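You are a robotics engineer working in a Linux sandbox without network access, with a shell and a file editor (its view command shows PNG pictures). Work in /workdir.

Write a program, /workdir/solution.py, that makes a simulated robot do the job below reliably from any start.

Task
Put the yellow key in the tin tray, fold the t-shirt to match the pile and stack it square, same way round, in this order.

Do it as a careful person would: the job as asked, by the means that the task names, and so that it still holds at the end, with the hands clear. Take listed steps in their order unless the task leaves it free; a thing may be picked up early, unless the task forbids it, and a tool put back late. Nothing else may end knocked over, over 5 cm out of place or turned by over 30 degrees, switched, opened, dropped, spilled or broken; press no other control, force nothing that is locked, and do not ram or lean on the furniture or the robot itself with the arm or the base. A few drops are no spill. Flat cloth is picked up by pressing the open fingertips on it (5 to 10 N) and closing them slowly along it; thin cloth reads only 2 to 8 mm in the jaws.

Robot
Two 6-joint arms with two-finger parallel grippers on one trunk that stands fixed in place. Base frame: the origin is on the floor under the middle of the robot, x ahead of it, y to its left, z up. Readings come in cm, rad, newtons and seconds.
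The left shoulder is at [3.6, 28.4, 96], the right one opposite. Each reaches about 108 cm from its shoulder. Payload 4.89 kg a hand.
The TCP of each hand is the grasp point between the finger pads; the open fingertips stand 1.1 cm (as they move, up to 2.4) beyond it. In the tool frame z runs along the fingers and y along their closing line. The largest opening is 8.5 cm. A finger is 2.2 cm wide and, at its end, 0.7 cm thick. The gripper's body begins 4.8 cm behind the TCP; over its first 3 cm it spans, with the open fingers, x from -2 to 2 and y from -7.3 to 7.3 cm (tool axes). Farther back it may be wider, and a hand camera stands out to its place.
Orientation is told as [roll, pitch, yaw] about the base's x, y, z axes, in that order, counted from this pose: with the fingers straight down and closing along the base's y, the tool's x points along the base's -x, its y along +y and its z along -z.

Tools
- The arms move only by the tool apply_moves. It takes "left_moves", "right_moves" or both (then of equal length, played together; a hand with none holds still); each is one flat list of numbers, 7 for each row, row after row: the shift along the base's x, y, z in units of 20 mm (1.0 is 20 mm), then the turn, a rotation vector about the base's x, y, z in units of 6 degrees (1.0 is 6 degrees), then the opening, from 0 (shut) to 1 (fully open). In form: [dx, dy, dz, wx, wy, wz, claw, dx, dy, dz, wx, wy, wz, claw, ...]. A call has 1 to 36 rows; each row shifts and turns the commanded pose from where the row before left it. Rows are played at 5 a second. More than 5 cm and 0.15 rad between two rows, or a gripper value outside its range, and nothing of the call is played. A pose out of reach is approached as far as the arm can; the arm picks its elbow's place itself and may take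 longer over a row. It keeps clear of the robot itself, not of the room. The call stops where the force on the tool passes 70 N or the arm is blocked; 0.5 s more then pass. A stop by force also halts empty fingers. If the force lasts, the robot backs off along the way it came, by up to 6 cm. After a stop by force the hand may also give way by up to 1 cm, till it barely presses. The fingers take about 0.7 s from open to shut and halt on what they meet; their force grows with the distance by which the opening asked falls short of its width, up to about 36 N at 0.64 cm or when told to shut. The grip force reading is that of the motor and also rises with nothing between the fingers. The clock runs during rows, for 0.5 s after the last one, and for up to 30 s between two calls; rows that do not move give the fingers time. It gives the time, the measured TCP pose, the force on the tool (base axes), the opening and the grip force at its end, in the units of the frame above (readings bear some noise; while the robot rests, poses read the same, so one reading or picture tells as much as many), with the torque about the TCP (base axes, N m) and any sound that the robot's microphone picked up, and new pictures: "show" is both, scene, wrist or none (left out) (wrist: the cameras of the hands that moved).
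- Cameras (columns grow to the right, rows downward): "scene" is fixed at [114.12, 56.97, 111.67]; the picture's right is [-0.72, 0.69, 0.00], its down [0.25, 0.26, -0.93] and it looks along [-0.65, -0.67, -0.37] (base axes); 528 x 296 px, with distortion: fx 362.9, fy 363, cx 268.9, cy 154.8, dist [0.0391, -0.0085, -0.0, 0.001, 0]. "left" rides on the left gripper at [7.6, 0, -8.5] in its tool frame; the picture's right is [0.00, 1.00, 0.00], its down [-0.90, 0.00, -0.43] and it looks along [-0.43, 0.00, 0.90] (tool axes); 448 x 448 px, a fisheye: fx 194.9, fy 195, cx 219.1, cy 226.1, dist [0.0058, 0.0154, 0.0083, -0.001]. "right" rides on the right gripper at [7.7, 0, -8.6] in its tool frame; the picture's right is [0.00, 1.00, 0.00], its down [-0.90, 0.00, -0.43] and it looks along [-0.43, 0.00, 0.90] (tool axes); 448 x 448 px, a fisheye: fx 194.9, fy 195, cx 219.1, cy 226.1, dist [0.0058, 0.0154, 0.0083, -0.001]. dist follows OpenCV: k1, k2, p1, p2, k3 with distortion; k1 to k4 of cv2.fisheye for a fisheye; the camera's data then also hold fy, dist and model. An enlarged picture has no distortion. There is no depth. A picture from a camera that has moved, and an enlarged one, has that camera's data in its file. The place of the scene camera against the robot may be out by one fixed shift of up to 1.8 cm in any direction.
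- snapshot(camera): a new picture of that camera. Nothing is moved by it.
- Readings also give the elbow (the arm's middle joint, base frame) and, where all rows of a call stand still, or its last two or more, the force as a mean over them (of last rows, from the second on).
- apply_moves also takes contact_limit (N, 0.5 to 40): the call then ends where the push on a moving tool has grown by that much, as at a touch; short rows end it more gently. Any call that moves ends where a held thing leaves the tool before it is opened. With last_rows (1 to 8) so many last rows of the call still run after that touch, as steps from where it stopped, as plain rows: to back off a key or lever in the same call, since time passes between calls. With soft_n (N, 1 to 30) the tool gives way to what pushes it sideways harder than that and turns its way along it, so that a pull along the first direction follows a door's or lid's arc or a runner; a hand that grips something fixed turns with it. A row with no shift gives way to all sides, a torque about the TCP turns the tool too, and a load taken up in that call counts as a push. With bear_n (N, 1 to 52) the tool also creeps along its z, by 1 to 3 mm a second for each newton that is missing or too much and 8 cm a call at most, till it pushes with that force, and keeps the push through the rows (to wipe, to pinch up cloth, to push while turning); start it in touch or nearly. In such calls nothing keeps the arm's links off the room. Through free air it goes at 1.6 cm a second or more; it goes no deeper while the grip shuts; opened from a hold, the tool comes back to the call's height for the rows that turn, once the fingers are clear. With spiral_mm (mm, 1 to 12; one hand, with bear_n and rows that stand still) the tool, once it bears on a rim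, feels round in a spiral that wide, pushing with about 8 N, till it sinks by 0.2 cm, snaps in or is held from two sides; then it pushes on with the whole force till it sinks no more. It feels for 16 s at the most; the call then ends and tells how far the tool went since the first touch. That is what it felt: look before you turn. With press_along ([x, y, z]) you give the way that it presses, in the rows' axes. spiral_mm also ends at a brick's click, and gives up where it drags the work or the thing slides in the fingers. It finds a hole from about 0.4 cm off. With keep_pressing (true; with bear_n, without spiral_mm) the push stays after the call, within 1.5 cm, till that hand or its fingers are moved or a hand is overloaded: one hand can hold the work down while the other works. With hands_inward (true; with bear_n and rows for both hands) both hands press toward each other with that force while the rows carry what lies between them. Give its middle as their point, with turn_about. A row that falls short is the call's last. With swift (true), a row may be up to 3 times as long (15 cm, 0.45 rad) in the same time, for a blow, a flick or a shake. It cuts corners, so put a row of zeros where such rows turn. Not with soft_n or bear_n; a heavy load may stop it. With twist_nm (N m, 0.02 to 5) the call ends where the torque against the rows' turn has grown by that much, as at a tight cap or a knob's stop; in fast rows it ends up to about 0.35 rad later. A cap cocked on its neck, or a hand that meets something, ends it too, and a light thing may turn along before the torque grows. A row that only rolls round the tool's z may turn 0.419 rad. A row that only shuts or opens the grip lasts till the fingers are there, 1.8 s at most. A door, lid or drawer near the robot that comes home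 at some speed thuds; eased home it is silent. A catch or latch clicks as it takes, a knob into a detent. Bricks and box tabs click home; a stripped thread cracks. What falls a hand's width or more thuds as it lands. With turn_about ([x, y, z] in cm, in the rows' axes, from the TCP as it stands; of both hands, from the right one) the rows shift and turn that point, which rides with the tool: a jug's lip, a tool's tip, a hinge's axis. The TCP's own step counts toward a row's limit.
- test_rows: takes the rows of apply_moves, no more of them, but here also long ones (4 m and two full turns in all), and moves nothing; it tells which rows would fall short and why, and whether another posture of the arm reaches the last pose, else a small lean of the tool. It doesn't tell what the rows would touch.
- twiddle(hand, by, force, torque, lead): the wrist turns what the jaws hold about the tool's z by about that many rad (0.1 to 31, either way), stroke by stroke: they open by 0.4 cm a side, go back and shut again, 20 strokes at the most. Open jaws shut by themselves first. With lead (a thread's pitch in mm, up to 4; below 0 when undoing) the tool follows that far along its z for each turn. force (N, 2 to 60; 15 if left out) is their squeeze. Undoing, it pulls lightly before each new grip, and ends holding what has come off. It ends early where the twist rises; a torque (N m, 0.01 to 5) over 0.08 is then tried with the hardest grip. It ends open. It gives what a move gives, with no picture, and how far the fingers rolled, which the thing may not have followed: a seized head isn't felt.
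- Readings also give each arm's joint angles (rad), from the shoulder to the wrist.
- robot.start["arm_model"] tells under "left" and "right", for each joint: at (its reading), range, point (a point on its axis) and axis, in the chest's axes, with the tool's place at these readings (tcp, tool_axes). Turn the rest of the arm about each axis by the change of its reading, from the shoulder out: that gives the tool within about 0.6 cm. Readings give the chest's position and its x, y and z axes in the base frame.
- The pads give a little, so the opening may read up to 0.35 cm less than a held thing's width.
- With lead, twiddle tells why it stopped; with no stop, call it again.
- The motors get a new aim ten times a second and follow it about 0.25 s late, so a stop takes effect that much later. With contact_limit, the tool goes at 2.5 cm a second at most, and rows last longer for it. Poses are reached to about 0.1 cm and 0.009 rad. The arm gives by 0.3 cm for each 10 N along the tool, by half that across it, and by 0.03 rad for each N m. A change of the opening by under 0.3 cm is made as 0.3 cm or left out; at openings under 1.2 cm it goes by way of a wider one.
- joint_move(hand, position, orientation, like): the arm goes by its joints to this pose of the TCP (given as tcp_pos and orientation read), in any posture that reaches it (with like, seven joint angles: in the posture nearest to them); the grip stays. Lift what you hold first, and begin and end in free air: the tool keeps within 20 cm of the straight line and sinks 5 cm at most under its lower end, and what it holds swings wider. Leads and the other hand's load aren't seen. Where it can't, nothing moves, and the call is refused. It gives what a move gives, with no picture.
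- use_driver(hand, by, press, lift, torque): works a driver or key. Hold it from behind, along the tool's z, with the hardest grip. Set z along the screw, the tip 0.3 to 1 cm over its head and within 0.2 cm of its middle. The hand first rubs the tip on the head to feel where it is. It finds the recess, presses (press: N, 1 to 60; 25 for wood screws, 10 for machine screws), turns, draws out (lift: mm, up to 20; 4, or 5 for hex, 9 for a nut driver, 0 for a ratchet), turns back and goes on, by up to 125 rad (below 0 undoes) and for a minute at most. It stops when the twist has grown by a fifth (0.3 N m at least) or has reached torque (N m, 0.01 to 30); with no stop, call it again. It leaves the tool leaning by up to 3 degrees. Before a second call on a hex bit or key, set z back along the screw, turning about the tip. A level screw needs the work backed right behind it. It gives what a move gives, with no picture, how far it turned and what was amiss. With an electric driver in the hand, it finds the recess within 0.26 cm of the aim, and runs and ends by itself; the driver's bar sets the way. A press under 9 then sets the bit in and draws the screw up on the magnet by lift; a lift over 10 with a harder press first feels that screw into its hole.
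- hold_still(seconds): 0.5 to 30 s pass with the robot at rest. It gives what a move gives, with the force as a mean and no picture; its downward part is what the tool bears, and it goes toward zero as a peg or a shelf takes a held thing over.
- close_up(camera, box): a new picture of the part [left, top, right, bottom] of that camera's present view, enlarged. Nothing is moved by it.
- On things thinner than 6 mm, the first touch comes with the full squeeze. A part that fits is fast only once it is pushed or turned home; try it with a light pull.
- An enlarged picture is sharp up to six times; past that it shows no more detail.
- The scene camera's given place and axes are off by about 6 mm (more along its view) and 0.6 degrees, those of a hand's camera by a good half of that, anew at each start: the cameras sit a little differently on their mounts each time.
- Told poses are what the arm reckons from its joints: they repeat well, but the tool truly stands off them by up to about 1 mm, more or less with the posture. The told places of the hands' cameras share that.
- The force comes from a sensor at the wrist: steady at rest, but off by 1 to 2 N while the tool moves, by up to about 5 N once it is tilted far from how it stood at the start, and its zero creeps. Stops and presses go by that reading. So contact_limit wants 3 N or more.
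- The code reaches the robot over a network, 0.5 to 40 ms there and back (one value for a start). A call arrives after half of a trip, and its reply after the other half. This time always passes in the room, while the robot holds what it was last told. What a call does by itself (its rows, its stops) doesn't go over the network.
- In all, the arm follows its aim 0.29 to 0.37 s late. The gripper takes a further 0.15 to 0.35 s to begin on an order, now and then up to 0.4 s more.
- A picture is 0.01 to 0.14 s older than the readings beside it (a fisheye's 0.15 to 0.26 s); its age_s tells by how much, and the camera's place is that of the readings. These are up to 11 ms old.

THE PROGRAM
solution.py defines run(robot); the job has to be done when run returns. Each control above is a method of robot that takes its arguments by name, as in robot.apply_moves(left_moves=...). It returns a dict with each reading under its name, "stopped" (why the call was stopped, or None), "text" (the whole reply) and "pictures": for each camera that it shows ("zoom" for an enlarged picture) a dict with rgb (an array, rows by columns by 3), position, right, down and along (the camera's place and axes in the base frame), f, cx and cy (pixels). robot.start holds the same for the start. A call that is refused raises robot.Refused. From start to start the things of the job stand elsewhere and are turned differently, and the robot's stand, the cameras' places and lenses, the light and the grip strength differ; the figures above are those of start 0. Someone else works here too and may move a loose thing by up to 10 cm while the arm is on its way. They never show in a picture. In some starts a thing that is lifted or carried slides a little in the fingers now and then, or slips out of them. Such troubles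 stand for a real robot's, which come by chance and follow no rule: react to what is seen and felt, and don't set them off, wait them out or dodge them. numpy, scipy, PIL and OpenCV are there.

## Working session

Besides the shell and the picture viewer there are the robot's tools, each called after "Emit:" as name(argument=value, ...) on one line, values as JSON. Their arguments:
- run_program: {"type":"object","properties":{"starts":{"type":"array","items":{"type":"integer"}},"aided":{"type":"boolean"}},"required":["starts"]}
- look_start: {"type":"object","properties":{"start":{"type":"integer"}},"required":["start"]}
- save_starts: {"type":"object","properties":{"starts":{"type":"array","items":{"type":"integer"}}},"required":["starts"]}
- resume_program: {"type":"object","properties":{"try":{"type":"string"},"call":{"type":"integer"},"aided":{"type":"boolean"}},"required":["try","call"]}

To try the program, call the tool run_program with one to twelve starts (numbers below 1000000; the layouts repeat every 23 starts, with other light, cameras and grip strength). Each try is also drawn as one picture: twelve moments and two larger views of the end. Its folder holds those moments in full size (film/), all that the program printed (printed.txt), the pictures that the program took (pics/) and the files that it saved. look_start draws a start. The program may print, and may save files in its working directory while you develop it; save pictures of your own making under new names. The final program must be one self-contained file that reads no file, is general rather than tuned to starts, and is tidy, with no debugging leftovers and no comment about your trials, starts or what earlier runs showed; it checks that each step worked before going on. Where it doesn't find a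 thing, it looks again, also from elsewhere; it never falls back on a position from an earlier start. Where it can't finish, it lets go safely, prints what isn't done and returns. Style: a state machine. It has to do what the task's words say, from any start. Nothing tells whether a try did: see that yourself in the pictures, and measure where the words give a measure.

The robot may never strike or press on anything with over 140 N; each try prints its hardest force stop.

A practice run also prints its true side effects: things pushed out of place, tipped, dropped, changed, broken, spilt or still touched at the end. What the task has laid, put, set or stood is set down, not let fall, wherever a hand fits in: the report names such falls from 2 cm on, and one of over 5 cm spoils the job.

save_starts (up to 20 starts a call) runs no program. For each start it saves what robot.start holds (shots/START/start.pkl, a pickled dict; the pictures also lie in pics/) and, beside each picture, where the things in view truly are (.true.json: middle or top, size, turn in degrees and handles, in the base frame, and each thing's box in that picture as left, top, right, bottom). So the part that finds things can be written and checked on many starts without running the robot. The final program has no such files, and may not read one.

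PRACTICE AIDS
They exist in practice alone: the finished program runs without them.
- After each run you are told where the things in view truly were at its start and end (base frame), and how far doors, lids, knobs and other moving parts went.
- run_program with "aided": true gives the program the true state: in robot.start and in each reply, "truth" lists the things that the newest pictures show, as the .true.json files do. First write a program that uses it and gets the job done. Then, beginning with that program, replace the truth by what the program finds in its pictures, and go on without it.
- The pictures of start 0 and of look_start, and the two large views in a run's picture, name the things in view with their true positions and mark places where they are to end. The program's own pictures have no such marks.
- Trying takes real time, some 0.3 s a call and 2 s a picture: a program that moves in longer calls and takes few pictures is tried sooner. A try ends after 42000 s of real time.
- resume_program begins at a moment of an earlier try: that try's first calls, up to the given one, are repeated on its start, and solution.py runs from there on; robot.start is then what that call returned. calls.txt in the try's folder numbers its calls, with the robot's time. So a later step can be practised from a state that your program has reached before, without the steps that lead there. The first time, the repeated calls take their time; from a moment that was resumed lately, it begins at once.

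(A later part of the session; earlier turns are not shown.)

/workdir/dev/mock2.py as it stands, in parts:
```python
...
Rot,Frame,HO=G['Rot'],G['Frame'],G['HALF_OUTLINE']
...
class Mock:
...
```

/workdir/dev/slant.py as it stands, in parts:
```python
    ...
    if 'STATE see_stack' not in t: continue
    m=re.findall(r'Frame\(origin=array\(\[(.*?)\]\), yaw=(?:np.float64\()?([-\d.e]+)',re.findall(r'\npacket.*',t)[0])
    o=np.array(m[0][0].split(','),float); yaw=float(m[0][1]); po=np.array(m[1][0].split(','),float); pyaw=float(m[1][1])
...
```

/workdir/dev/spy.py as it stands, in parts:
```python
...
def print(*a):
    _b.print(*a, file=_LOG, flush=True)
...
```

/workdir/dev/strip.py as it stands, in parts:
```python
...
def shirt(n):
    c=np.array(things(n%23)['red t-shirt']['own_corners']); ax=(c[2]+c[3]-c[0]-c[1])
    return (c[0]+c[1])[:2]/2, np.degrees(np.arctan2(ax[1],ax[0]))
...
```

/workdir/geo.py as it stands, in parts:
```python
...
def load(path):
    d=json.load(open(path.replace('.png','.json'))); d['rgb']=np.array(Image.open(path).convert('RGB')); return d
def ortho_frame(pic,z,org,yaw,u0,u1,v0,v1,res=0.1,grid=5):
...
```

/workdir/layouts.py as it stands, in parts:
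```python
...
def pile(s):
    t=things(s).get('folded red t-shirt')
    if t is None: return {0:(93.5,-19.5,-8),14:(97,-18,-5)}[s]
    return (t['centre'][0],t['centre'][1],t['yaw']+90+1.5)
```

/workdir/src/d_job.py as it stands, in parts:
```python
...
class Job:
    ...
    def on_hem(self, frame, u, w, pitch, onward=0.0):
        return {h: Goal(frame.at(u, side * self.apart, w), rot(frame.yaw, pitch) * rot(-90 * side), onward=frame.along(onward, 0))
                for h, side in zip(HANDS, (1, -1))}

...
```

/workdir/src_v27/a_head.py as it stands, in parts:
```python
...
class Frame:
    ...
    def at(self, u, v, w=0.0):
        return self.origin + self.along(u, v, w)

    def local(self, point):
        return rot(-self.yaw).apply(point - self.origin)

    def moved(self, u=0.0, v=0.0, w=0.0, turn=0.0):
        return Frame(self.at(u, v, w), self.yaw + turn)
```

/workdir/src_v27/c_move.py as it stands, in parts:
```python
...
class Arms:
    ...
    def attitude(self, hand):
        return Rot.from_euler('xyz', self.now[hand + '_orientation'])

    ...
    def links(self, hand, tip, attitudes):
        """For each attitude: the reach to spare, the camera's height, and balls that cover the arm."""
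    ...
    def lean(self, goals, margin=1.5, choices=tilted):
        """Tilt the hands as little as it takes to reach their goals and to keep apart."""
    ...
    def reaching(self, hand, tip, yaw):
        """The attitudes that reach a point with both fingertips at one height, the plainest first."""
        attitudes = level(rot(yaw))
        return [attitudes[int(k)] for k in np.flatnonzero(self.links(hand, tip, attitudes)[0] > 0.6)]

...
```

View /workdir/view/b.png

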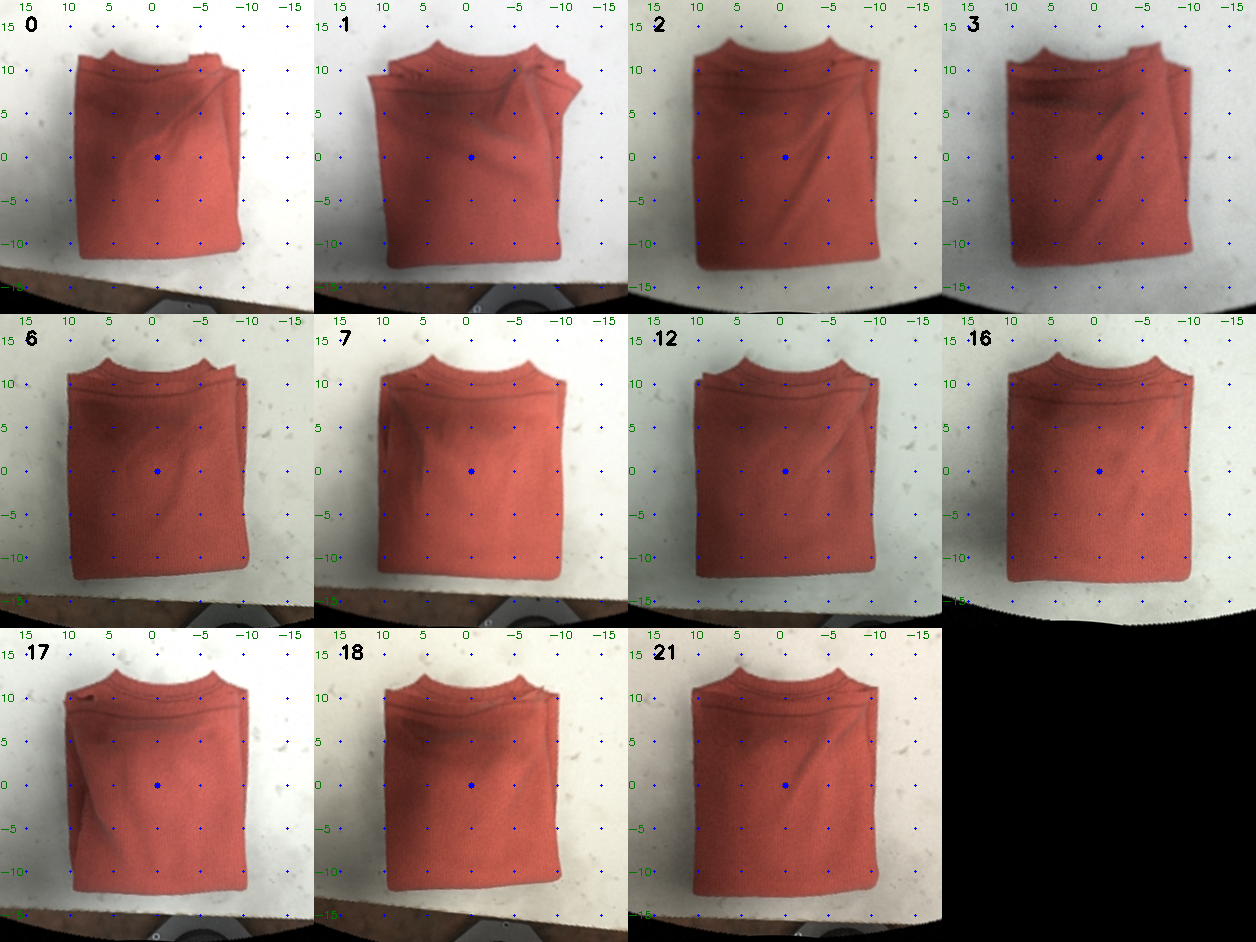

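```bash
cd /workdir; python3 - <<'E'
from geo import *
import glob
rows=[]
for run in ('028','029'):
    fs=sorted(glob.glob(f'runs/{run}_start1/pics/*_left.png'))
    rows+= [np.ascontiguousarray(ortho_frame(load(f),74.5,(60.55,21.35),-0.8,-6,54,-22,22,0.14)) for f in fs[3:5]]
Image.fromarray(np.hstack(rows)).save('view/a.png')
E
for r in 028 029; do sed -n '/STATE fold_right/,/STATE fold_left/p' runs/${r}_start1/log.txt | grep -v top_z | cut -c1-150; done; grep -h '^right edge' runs/02[4-9]*/log.txt | awk '{gsub(/[\[\]]/," "); if ($3 < $7 - 0.6) print}'; grep -c '^right edge' runs/02[4-9]*/log.txt | wc -l; grep '^edges' runs/02[4-9]*/log.txt | sed 's/[][]/ /g' | awk '{w0=$8-$2; w5=$13-$7; if (w0>w5-0.1 || w0<w5-2) print $1, w0, w5}'
```

```text
STATE fold_right 29.8
spot [ 38.5 -23.5   0. ] [  0. -26. -31.]
  #14 t=32.7 real=8 l [97.0, -2.3, 78.2] o=[0, -26, -31] f=[1.8, 1.0, 0.2] gap=3.6 gf=0.0   
  #15 t=34.3 real=51 l [97.0, -2.3, 76.8] o=[0, -26, -31] f=[1.5, 0.4, 1.7] gap=3.6 gf=0.8 STOP stopped in row 5 (left hand): the force on the tool ch
  #16 t=37.0 real=160 l [97.2, -0.5, 76.8] o=[0, -26, -31] f=[2.3, -0.6, 4.9] gap=0.33 gf=15.7   
  #17 t=40.3 real=183 l [99.6, 22.2, 77.4] o=[-42, -8, -1] f=[0.9, 0.6, 0.8] gap=0.33 gf=15.3   
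  #18 t=42.0 real=68 l [99.7, 26.6, 77.8] o=[-42, -8, -1] f=[1.2, 0.3, -0.9] gap=2.21 gf=0.1   
  #19 t=43.2 real=15 l [97.7, 26.6, 84.7] o=[-42, -8, -1] f=[1.4, 0.5, -0.1] gap=2.21 gf=0.0   
STATE see_half 43.2
  #20 t=45.7 real=10 l [86.0, 21.0, 107.2] o=[0, -10, 0] f=[0.9, 0.3, -0.7] gap=8.51 gf=0.2   PIC
share 0.94
right edge [-7.9 -8.3 -8.7 -8.8 -9.1 -9.2]
STATE fold_left 45.7
STATE fold_right 29.7
spot [ 38.5 -23.5   0. ] [ -0. -26. -31.]
  #14 t=32.5 real=10 l [97.0, -2.3, 78.2] o=[0, -26, -31] f=[1.9, 0.6, 0.0] gap=3.6 gf=0.1   
  #15 t=34.1 real=23 l [97.1, -2.3, 76.7] o=[0, -26, -31] f=[1.7, 0.6, 1.7] gap=3.6 gf=0.1 STOP stopped in row 5 (left hand): the force on the tool ch
  #16 t=37.5 real=176 l [97.1, -0.5, 76.8] o=[0, -26, -31] f=[2.1, -0.7, 4.1] gap=0.33 gf=43.2   
  #17 t=40.7 real=139 l [99.7, 22.9, 77.4] o=[-42, -8, -1] f=[0.9, -0.2, 1.0] gap=0.33 gf=43.3   
  #18 t=42.4 real=58 l [99.8, 27.4, 77.8] o=[-42, -8, -1] f=[0.7, 0.9, -0.2] gap=2.21 gf=0.1   
  #19 t=43.5 real=21 l [97.7, 27.4, 84.7] o=[-42, -8, -1] f=[1.8, 0.6, -0.1] gap=2.21 gf=0.0   
STATE see_half 43.5
  #20 t=46.0 real=7 l [86.0, 21.0, 107.2] o=[0, -10, 0] f=[1.0, 0.4, -0.2] gap=8.48 gf=0.0   PIC
share 0.85
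right edge [-11.3 -10.1  -8.6  -8.8  -9.   -9.1]
STATE fold_left 46.0
right edge  -10.6 -10.4 -10.1  -9.6  -9.9  -9.8 
right edge  -12.9 -10.9  -9.5  -9.7 -10.3 -10.3 
right edge  -10.   -9.8  -9.4  -9.2  -9.2  -9.1 
right edge  -11.3 -10.1  -8.6  -8.8  -9.   -9.1 
50
runs/025_start1/log.txt:edges 22.6 20.7
runs/027_start17/log.txt:edges 19.4 21.6
runs/028_start1/log.txt:edges 16.8 19.4
runs/028_start14/log.txt:edges 20.8 20.8
runs/028_start2/log.txt:edges 19 21.2
runs/029_start1/log.txt:edges 21.1 19.7
runs/029_start12/log.txt:edges 19 21.2
runs/029_start7/log.txt:edges 19 21.2
```

View /workdir/view/a.png

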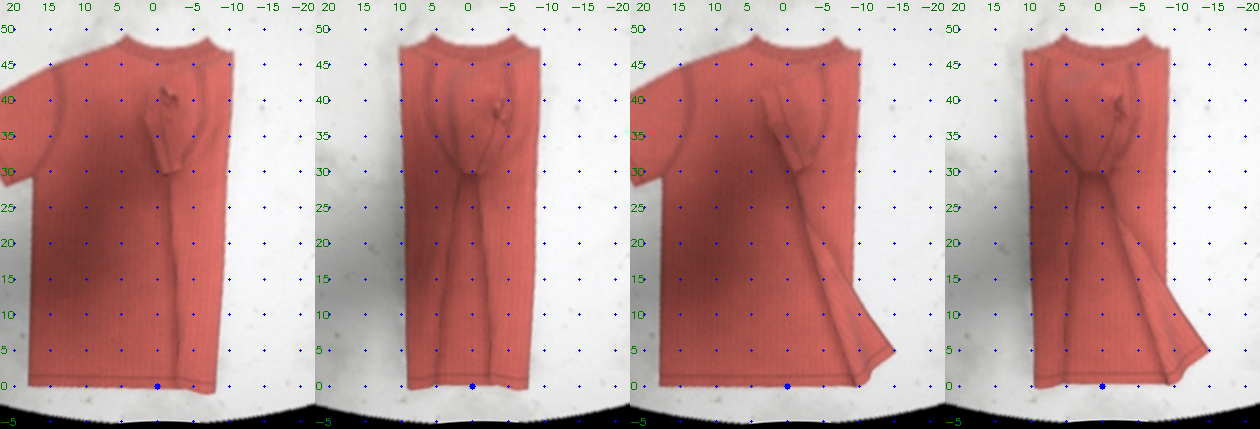

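```bash
cd /workdir; for n in $(seq 0 22); do f=$(ls runs/02[6-9]_start$n/log.txt 2>/dev/null | tail -1); echo $n $(grep '^spot' $f | cut -c6- | tr -d '\n'); done; cat dev/exp.py | head -30; cat layouts.py
```

```text
0 [ 37.3 -26. 0. ] [ 0. -40. -15.][37.3 26. 0. ] [0. 0. 3.]
1 [ 38.5 -23.5 0. ] [ -0. -26. -31.][37.3 26. 0. ] [-0. -2. -1.]
2 [ 37.3 -26. 0. ] [ 0. 0. -6.][37.3 26. 0. ] [ 0. 0. -7.]
3 [ 37.3 -26. 0. ] [ 0. 0. -3.][37.3 26. 0. ] [ 0. 0. -4.]
4 [ 37.3 -26. 0. ] [ 0. -6. -7.][37.3 26. 0. ] [ 0. 0. -7.]
5 [ 37.3 -26. 0. ] [ 0. -4. -11.][37.3 26. 0. ] [ -0. -20. -12.]
6 [ 37.3 -26. 0. ] [ 0. 0. -7.][37.3 26. 0. ] [ 0. 0. -7.]
7 [ 37.3 -26. 0. ] [ -0. -14. -2.][37.3 26. 0. ] [ 0. 0. -3.]
8 [ 37.3 -26. 0. ] [ -0. -18. -9.][37.3 26. 0. ] [ 0. -14. 1.]
9 [ 37.3 -26. 0. ] [ 0. -2. 0.][37.3 26. 0. ] [0. 0. 0.]
10 [ 37.3 -26. 0. ] [ 0. -14. 1.][37.3 26. 0. ] [0. 0. 0.]
11 [ 37.3 -26. 0. ] [ 0. -12. -3.][37.3 26. 0. ] [ 0. 0. -3.]
12 [ 37.3 -26. 0. ] [ 0. -2. 0.][37.3 26. 0. ] [0. 0. 0.]
13 [ 37.3 -26. 0. ] [ -0. -26. -14.][37.3 26. 0. ] [ 0. -34. -9.]
14 [ 37.3 -26. 0. ] [ 0. -22. -12.][37.3 26. 0. ] [ 0. -28. -3.]
15 [ 37.3 -26. 0. ] [ 0. -4. 1.][37.3 26. 0. ] [0. 0. 1.]
16 [ 37.3 -26. 0. ] [ 0. -6. 1.][37.3 26. 0. ] [0. 0. 0.]
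17 [ 37.3 -26. 0. ] [ 0. -20. -4.][37.3 26. 0. ] [ 0. 0. -5.]
18 [ 37.3 -26. 0. ] [ 0. -20. -2.][37.3 26. 0. ] [0. 0. 3.]
19 [ 37.3 -26. 0. ] [ 0. -10. -8.][37.3 26. 0. ] [ 0. -2. -8.]
20 [ 37.3 -26. 0. ] [ 0. -38. 5.][37.3 26. 0. ] [ 0. 0. 10.]
21 [ 37.3 -26. 0. ] [-0. -4. 0.][37.3 26. 0. ] [ 0. 0. -0.]
22 [ 37.3 -26. 0. ] [ -0. -16. 5.][37.3 26. 0. ] [0. 0. 4.]

_run2 = run
def run(robot):
    if robot.start['time'] < 1: return _run2(robot)
    global _LOG
    _LOG = open('log.txt', 'w')
    r = Spy(robot); r.start = dict(robot.start)
    r.start.setdefault('arm_model', {h: {'point': [[6, y, 0]]} for h, y in (('left', 42), ('right', -42))})
    job = Job(r); job.table = job.arms.floor = 74.1; job.edge = 50
    try: experiment(job, job.arms)
    except Exception: print(_tb.format_exc()); _b.print('CRASH')
import json, numpy as np
def things(s):
    th={}
    for c in ['scene','left','right']:
        for t in json.load(open(f'/workdir/shots/{s}/pics/000_{c}.true.json'))['things']: th[t['name']]=t
    return th
def pile(s):
    t=things(s).get('folded red t-shirt')
    if t is None: return {0:(93.5,-19.5,-8),14:(97,-18,-5)}[s]
    return (t['centre'][0],t['centre'][1],t['yaw']+90+1.5)
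```

```bash
cd /workdir; cat > /tmp/spots.py <<'E'
import sys; sys.path.insert(0,'/workdir'); sys.path.insert(0,'/workdir/dev')
import mock2 as M, numpy as np
G=M.G
for n in (1,0,20,18,17,13):
    m=M.Mock(n); j=G['Job'](m); j.table=74.1; j.shirt=G['Frame'](np.array([*m.F.origin[:2],74.1]),m.F.yaw); j.pile=m.G
    print('layout',n,'pile corner in shirt frame',j.shirt.local(j.pile.at(np.array([12.2,-12.2]),10.75)).round(1)[:,:2].tolist())
    for u,v in [(37.3,26),(38,24.8),(35.5,25),(38.5,23.5),(33.5,23.8),(37,22.3),(35,23),(33,22.5),(31,22),(34,21.5),(31.5,21)]:
        spot=j.shirt.at(u,-v); ok=[]
        for a in j.arms.reaching('left',spot,j.shirt.yaw):
            c=spot+a.apply(G['HAND_CORNERS']); b=np.any(np.abs(j.pile.local(c)[:,:2])>[12.6,11.6],axis=1)
            if np.all(b|(c[:,2]>j.table+4.1)): ok.append(a); break
        print('  ',(u,v),ok[0].as_euler('xyz',degrees=True).round() if ok else None,end='')
    print()
E
python3 /tmp/spots.py
```

```text
layout 1 pile corner in shirt frame [[35.3, -26.3], [11.3, -30.3]]
   (37.3, 26) None   (38, 24.8) None   (35.5, 25) None   (38.5, 23.5) [  0. -28. -31.]   (33.5, 23.8) None   (37, 22.3) [  0. -22. -16.]   (35, 23) None   (33, 22.5) [  0. -14.  -1.]   (31, 22) [ -0. -10.  -1.]   (34, 21.5) [ -0. -16.  -1.]   (31.5, 21) [ -0. -10.  -1.]
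layout 0 pile corner in shirt frame [[39.3, -35.1], [15.1, -32.5]]
   (37.3, 26) [  0. -38. -11.]   (38, 24.8) [ -0. -40.  -6.]   (35.5, 25) [ -0. -34.  -1.]   (38.5, 23.5) [ -0. -40.  -6.]   (33.5, 23.8) [  0. -24.  -1.]   (37, 22.3) [  0. -32.  -1.]   (35, 23) [  0. -28.  -1.]   (33, 22.5) [  0. -22.   4.]   (31, 22) [ -0. -16.   4.]   (34, 21.5) [ -0. -22.  -1.]   (31.5, 21) [ -0. -16.   4.]
layout 20 pile corner in shirt frame [[34.4, -48.9], [14.5, -34.7]]
   (37.3, 26) [  0. -34.   0.]   (38, 24.8) [  0. -36.   5.]   (35.5, 25) [  0. -28.   5.]   (38.5, 23.5) [  0. -36.   5.]   (33.5, 23.8) [  0. -20.   5.]   (37, 22.3) [  0. -28.   5.]   (35, 23) [ -0. -24.  10.]   (33, 22.5) [ -0. -18.  10.]   (31, 22) [  0. -12.  10.]   (34, 21.5) [ -0. -18.   5.]   (31.5, 21) [  0. -12.  10.]
layout 18 pile corner in shirt frame [[46.9, -40.0], [22.7, -37.4]]
   (37.3, 26) [  0. -20.   4.]   (38, 24.8) [  0. -20.   4.]   (35.5, 25) [  0. -14.   4.]   (38.5, 23.5) [  0. -18.  -1.]   (33.5, 23.8) [ 0. -8.  4.]   (37, 22.3) [  0. -14.   4.]   (35, 23) [  0. -10.   4.]   (33, 22.5) [ 0. -6.  4.]   (31, 22) [0. 0. 4.]   (34, 21.5) [ 0. -6.  4.]   (31.5, 21) [0. 0. 4.]
layout 17 pile corner in shirt frame [[50.3, -33.3], [26.1, -37.0]]
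   (37.3, 26) [  0. -22.  -4.]   (38, 24.8) [  0. -22.  -4.]   (35.5, 25) [  0. -16.  -4.]   (38.5, 23.5) [  0. -22.  -4.]   (33.5, 23.8) [ -0. -10.  -4.]   (37, 22.3) [  0. -16.  -4.]   (35, 23) [  0. -12.  -4.]   (33, 22.5) [ 0. -8. -4.]   (31, 22) [ 0. -2. -4.]   (34, 21.5) [ -0. -10.  -4.]   (31.5, 21) [ 0. -4. -4.]
layout 13 pile corner in shirt frame [[49.7, -43.8], [25.4, -45.7]]
   (37.3, 26) [  0. -26. -14.]   (38, 24.8) [  0. -28. -14.]   (35.5, 25) [  0. -20. -14.]   (38.5, 23.5) [  0. -28. -14.]   (33.5, 23.8) [  0. -14. -14.]   (37, 22.3) [  0. -22. -19.]   (35, 23) [  0. -18. -14.]   (33, 22.5) [ -0. -12. -19.]   (31, 22) [  0.  -8. -14.]   (34, 21.5) [  0. -14. -19.]   (31.5, 21) [  0.  -8. -14.]
```

```bash
cd /workdir; cat > /tmp/apart.py <<'E'
import sys; sys.path.insert(0,'/workdir'); sys.path.insert(0,'/workdir/dev')
import mock2 as M, numpy as np
G=M.G; Rot=G['Rot']; Frame=G['Frame']
m=M.Mock(9); j=G['Job'](m); A=j.arms; A.floor=74.1; j.apart=7.7
def ap(P):
    L={h:A.links(h,P[h][0],Rot.concatenate([P[h][1]])) for h in P}
    D=G['cdist'](L['left'][2][0],L['right'][2][0])-L['left'][3][:,None]-L['right'][3]
    return round(D.min(),1),tuple(map(int,np.unravel_index(D.argmin(),D.shape))),'reach',L['left'][0].round(1),L['right'][0].round(1)
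def tcp(p,o):
    R=Rot.from_euler('xyz',o,degrees=True); return np.array(p)+2.35*R.apply([0,0,-1]),R
print(ap(dict(left=tcp([33.1,41.6,82.1],[0,-11,-88]),right=tcp([31.6,25.6,82.1],[-20,-4,90]))))
print(ap(dict(left=tcp([39.4,47,81.3],[3,-10,-89]),right=tcp([38.8,30.9,81.2],[-14,-3,89]))))
for x,y in ((32.4,33.4),(34.4,33.4),(36.4,33.4),(35.5,36.5),(37.5,36.5),(39.5,36.5),(31,30),(31,26),(31,20)):
  for pitch in (20,5):
    out=[]
    for margin in (1.5,3.5):
        g=A.lean(j.on_hem(Frame(np.array([x,y,74.1]),0).moved(21),-21,6,pitch),margin)
        out.append((ap({h:(g[h].tip,g[h].attitude) for h in g})[:2],[g[h].attitude.as_euler('xyz',degrees=True).round().astype(int).tolist()[:2] for h in g]))
    print((x,y),pitch,out)
E
python3 /tmp/apart.py | sed 's/np.float64//g'; grep -h -A0 '#32 ' runs/028_start9/log.txt | cut -c1-200; sed -n '30,36p' runs/029_start9/calls.txt
```

```text
((6.2), (10, 7), 'reach', array([1.2]), array([24.2]))
((5.9), (10, 7), 'reach', array([6.3]), array([15.7]))
(32.4, 33.4) 20 [(((4.5), (10, 5)), [[0, -12], [-20, 0]]), (((4.5), (10, 5)), [[0, -12], [-20, 0]])]
(32.4, 33.4) 5 [(((3.7), (11, 7)), [[-3, 0], [-5, 0]]), (((3.7), (11, 7)), [[-3, 0], [-5, 0]])]
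(34.4, 33.4) 20 [(((1.8), (10, 5)), [[0, 0], [-20, 0]]), (((3.6), (10, 7)), [[0, 0], [-20, -4]])]
(34.4, 33.4) 5 [(((4.6), (11, 7)), [[1, 0], [-5, 0]]), (((4.6), (11, 7)), [[1, 0], [-5, 0]])]
(36.4, 33.4) 20 [(((2.4), (10, 5)), [[4, 0], [-20, 0]]), (((4.1), (10, 7)), [[4, 0], [-20, -4]])]
(36.4, 33.4) 5 [(((5.7), (9, 7)), [[5, 0], [-5, 0]]), (((5.7), (9, 7)), [[5, 0], [-5, 0]])]
(35.5, 36.5) 20 [(((1.6), (10, 7)), [[4, 0], [-16, 0]]), (((4.0), (10, 7)), [[4, -4], [-16, -4]])]
(35.5, 36.5) 5 [(((3.7), (11, 7)), [[1, 0], [-5, 0]]), (((3.7), (11, 7)), [[1, 0], [-5, 0]])]
(37.5, 36.5) 20 [(((1.7), (10, 7)), [[8, 0], [-20, 0]]), (((4.2), (10, 7)), [[8, 0], [-16, -4]])]
(37.5, 36.5) 5 [(((4.9), (11, 7)), [[5, 0], [-5, 0]]), (((4.9), (11, 7)), [[5, 0], [-5, 0]])]
(39.5, 36.5) 20 [(((3.5), (10, 7)), [[12, -4], [-20, 0]]), (((3.5), (10, 7)), [[12, -4], [-20, 0]])]
(39.5, 36.5) 5 [(((5.3), (11, 7)), [[5, 0], [-5, 0]]), (((5.3), (11, 7)), [[5, 0], [-5, 0]])]
(31, 30) 20 [(((2.8), (10, 5)), [[-4, 0], [-20, 0]]), (((3.8), (10, 5)), [[-4, -4], [-20, 0]])]
(31, 30) 5 [(((4.7), (11, 7)), [[-3, 0], [-5, 0]]), (((4.7), (11, 7)), [[-3, 0], [-5, 0]])]
(31, 26) 20 [(((2.9), (11, 7)), [[0, 8], [-20, 0]]), (((4.6), (11, 7)), [[0, 8], [-20, -4]])]
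(31, 26) 5 [(((6.3), (9, 7)), [[-3, 0], [-5, 0]]), (((6.3), (9, 7)), [[-3, 0], [-5, 0]])]
(31, 20) 20 [(((6.2), (8, 7)), [[4, 4], [-20, 0]]), (((6.2), (8, 7)), [[4, 4], [-20, 0]])]
(31, 20) 5 [(((5.3), (5, 5)), [[5, 4], [-5, 0]]), (((5.3), (5, 5)), [[5, 4], [-5, 0]])]
  #32 t=76.4 real=225 l [54.5, 41.0, 94.2] o=[-1, 0, -89] f=[0.1, 0.3, -0.4] gap=0.2 gf=8.3 | r [54.6, 24.8, 94.2] o=[1, 0, 90] f=[0.1, -0.2, -0.6] gap=0.25 gf=24.6   PIC
30 65.1 s apply_moves
31 66.5 s apply_moves
32 69.2 s apply_moves
33 69.3 s test_rows
34 69.5 s test_rows
35 69.6 s test_rows
36 72.0 s apply_moves
```

```bash
cd /workdir; cat >> /tmp/apart.py <<'E'
print({k:np.round(v,1).tolist() for k,v in m.start['arm_model']['left'].items() if k in('point','axis')}, m.start['left_elbow'], m.start['left_tcp_pos'])
def upper(P,off):
    out=[]
    L={h:A.links(h,P[h][0],Rot.concatenate([P[h][1]])) for h in P}
    for h,o,side in (('left','right',1),('right','left',-1)):
        c=L[h][2][0]; elbow=c[-1]; base=A.base[h]; ahead=(elbow-base)*[1,1,0]
        across=(c[14]-c[11])/12.7*side
        pts=np.linspace(base,elbow,8)-side*off*across
        D=G['cdist'](pts,L[o][2][0])-L[o][3]
        out.append((round(float(D.min()),1),tuple(map(int,np.unravel_index(D.argmin(),D.shape)))))
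    return out
for off in (0,7,13.6):
    print(off,'FAIL',upper(dict(left=tcp([33.1,41.6,82.1],[0,-11,-88]),right=tcp([31.6,25.6,82.1],[-20,-4,90])),off),upper(dict(left=tcp([39.4,47,81.3],[3,-10,-89]),right=tcp([38.8,30.9,81.2],[-14,-3,89])),off))
    for x,y in ((32.4,33.4),(35.5,36.5),(31,30),(31,26)):
        g=A.lean(j.on_hem(Frame(np.array([x,y,74.1]),0).moved(21),-21,6,20),1.5); print('   ',(x,y),upper({h:(g[h].tip,g[h].attitude) for h in g},off)[0],end='')
    print()
E
python3 /tmp/apart.py | tail -7; for d in runs/02[6-9]_start*; do c=$(awk '/test_rows/{n++; if(n>m)m=n; next}{n=0}END{print m}' $d/calls.txt); [ "$c" -gt 1 ] && echo -n "${d#runs/}:$(awk '/test_rows/{n++; t=$2; next}{if(n>1)printf "%sx@%s,",n,t; n=0}' $d/calls.txt) "; done
```

```text
{'point': [[6.0, 42.0, 0.0], [9.9, 28.8, 0.0], [9.9, 28.8, 0.0], [6.6, 41.5, 42.5], [43.0, 52.3, 32.7], [46.6, 40.1, 32.7], [56.2, 43.0, 22.7]], 'axis': [[0.0, 0.0, -1.0], [-0.3, 1.0, 0.0], [0.0, 0.0, 0.0], [-0.3, 1.0, 0.0], [0.3, -1.0, 0.0], [1.0, 0.3, 0.0], [-0.0, 0.0, 1.0]]} [6.61, 41.5, 138.52] [56.26, 42.93, 104.55]
0 FAIL [(20.8, (2, 5)), (49.1, (7, 22))] [(25.1, (2, 5)), (52.2, (7, 22))]
    (32.4, 33.4) (19.6, (2, 5))    (35.5, 36.5) (22.3, (2, 5))    (31, 30) (21.9, (2, 5))    (31, 26) (25.3, (1, 5))
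7 FAIL [(14.0, (2, 5)), (44.1, (7, 22))] [(18.9, (1, 8)), (47.4, (7, 22))]
    (32.4, 33.4) (13.0, (2, 5))    (35.5, 36.5) (16.4, (1, 8))    (31, 30) (15.7, (2, 5))    (31, 26) (19.8, (1, 5))
13.6 FAIL [(7.8, (2, 5)), (39.9, (7, 22))] [(12.5, (1, 11)), (43.3, (7, 22))]
    (32.4, 33.4) (7.0, (2, 5))    (35.5, 36.5) (10.8, (1, 9))    (31, 30) (10.5, (2, 5))    (31, 26) (15.4, (1, 5))
027_start16:3x@101.1, 027_start22:3x@105.5, 029_start16:3x@100.1, 029_start9:3x@69.6, 
```

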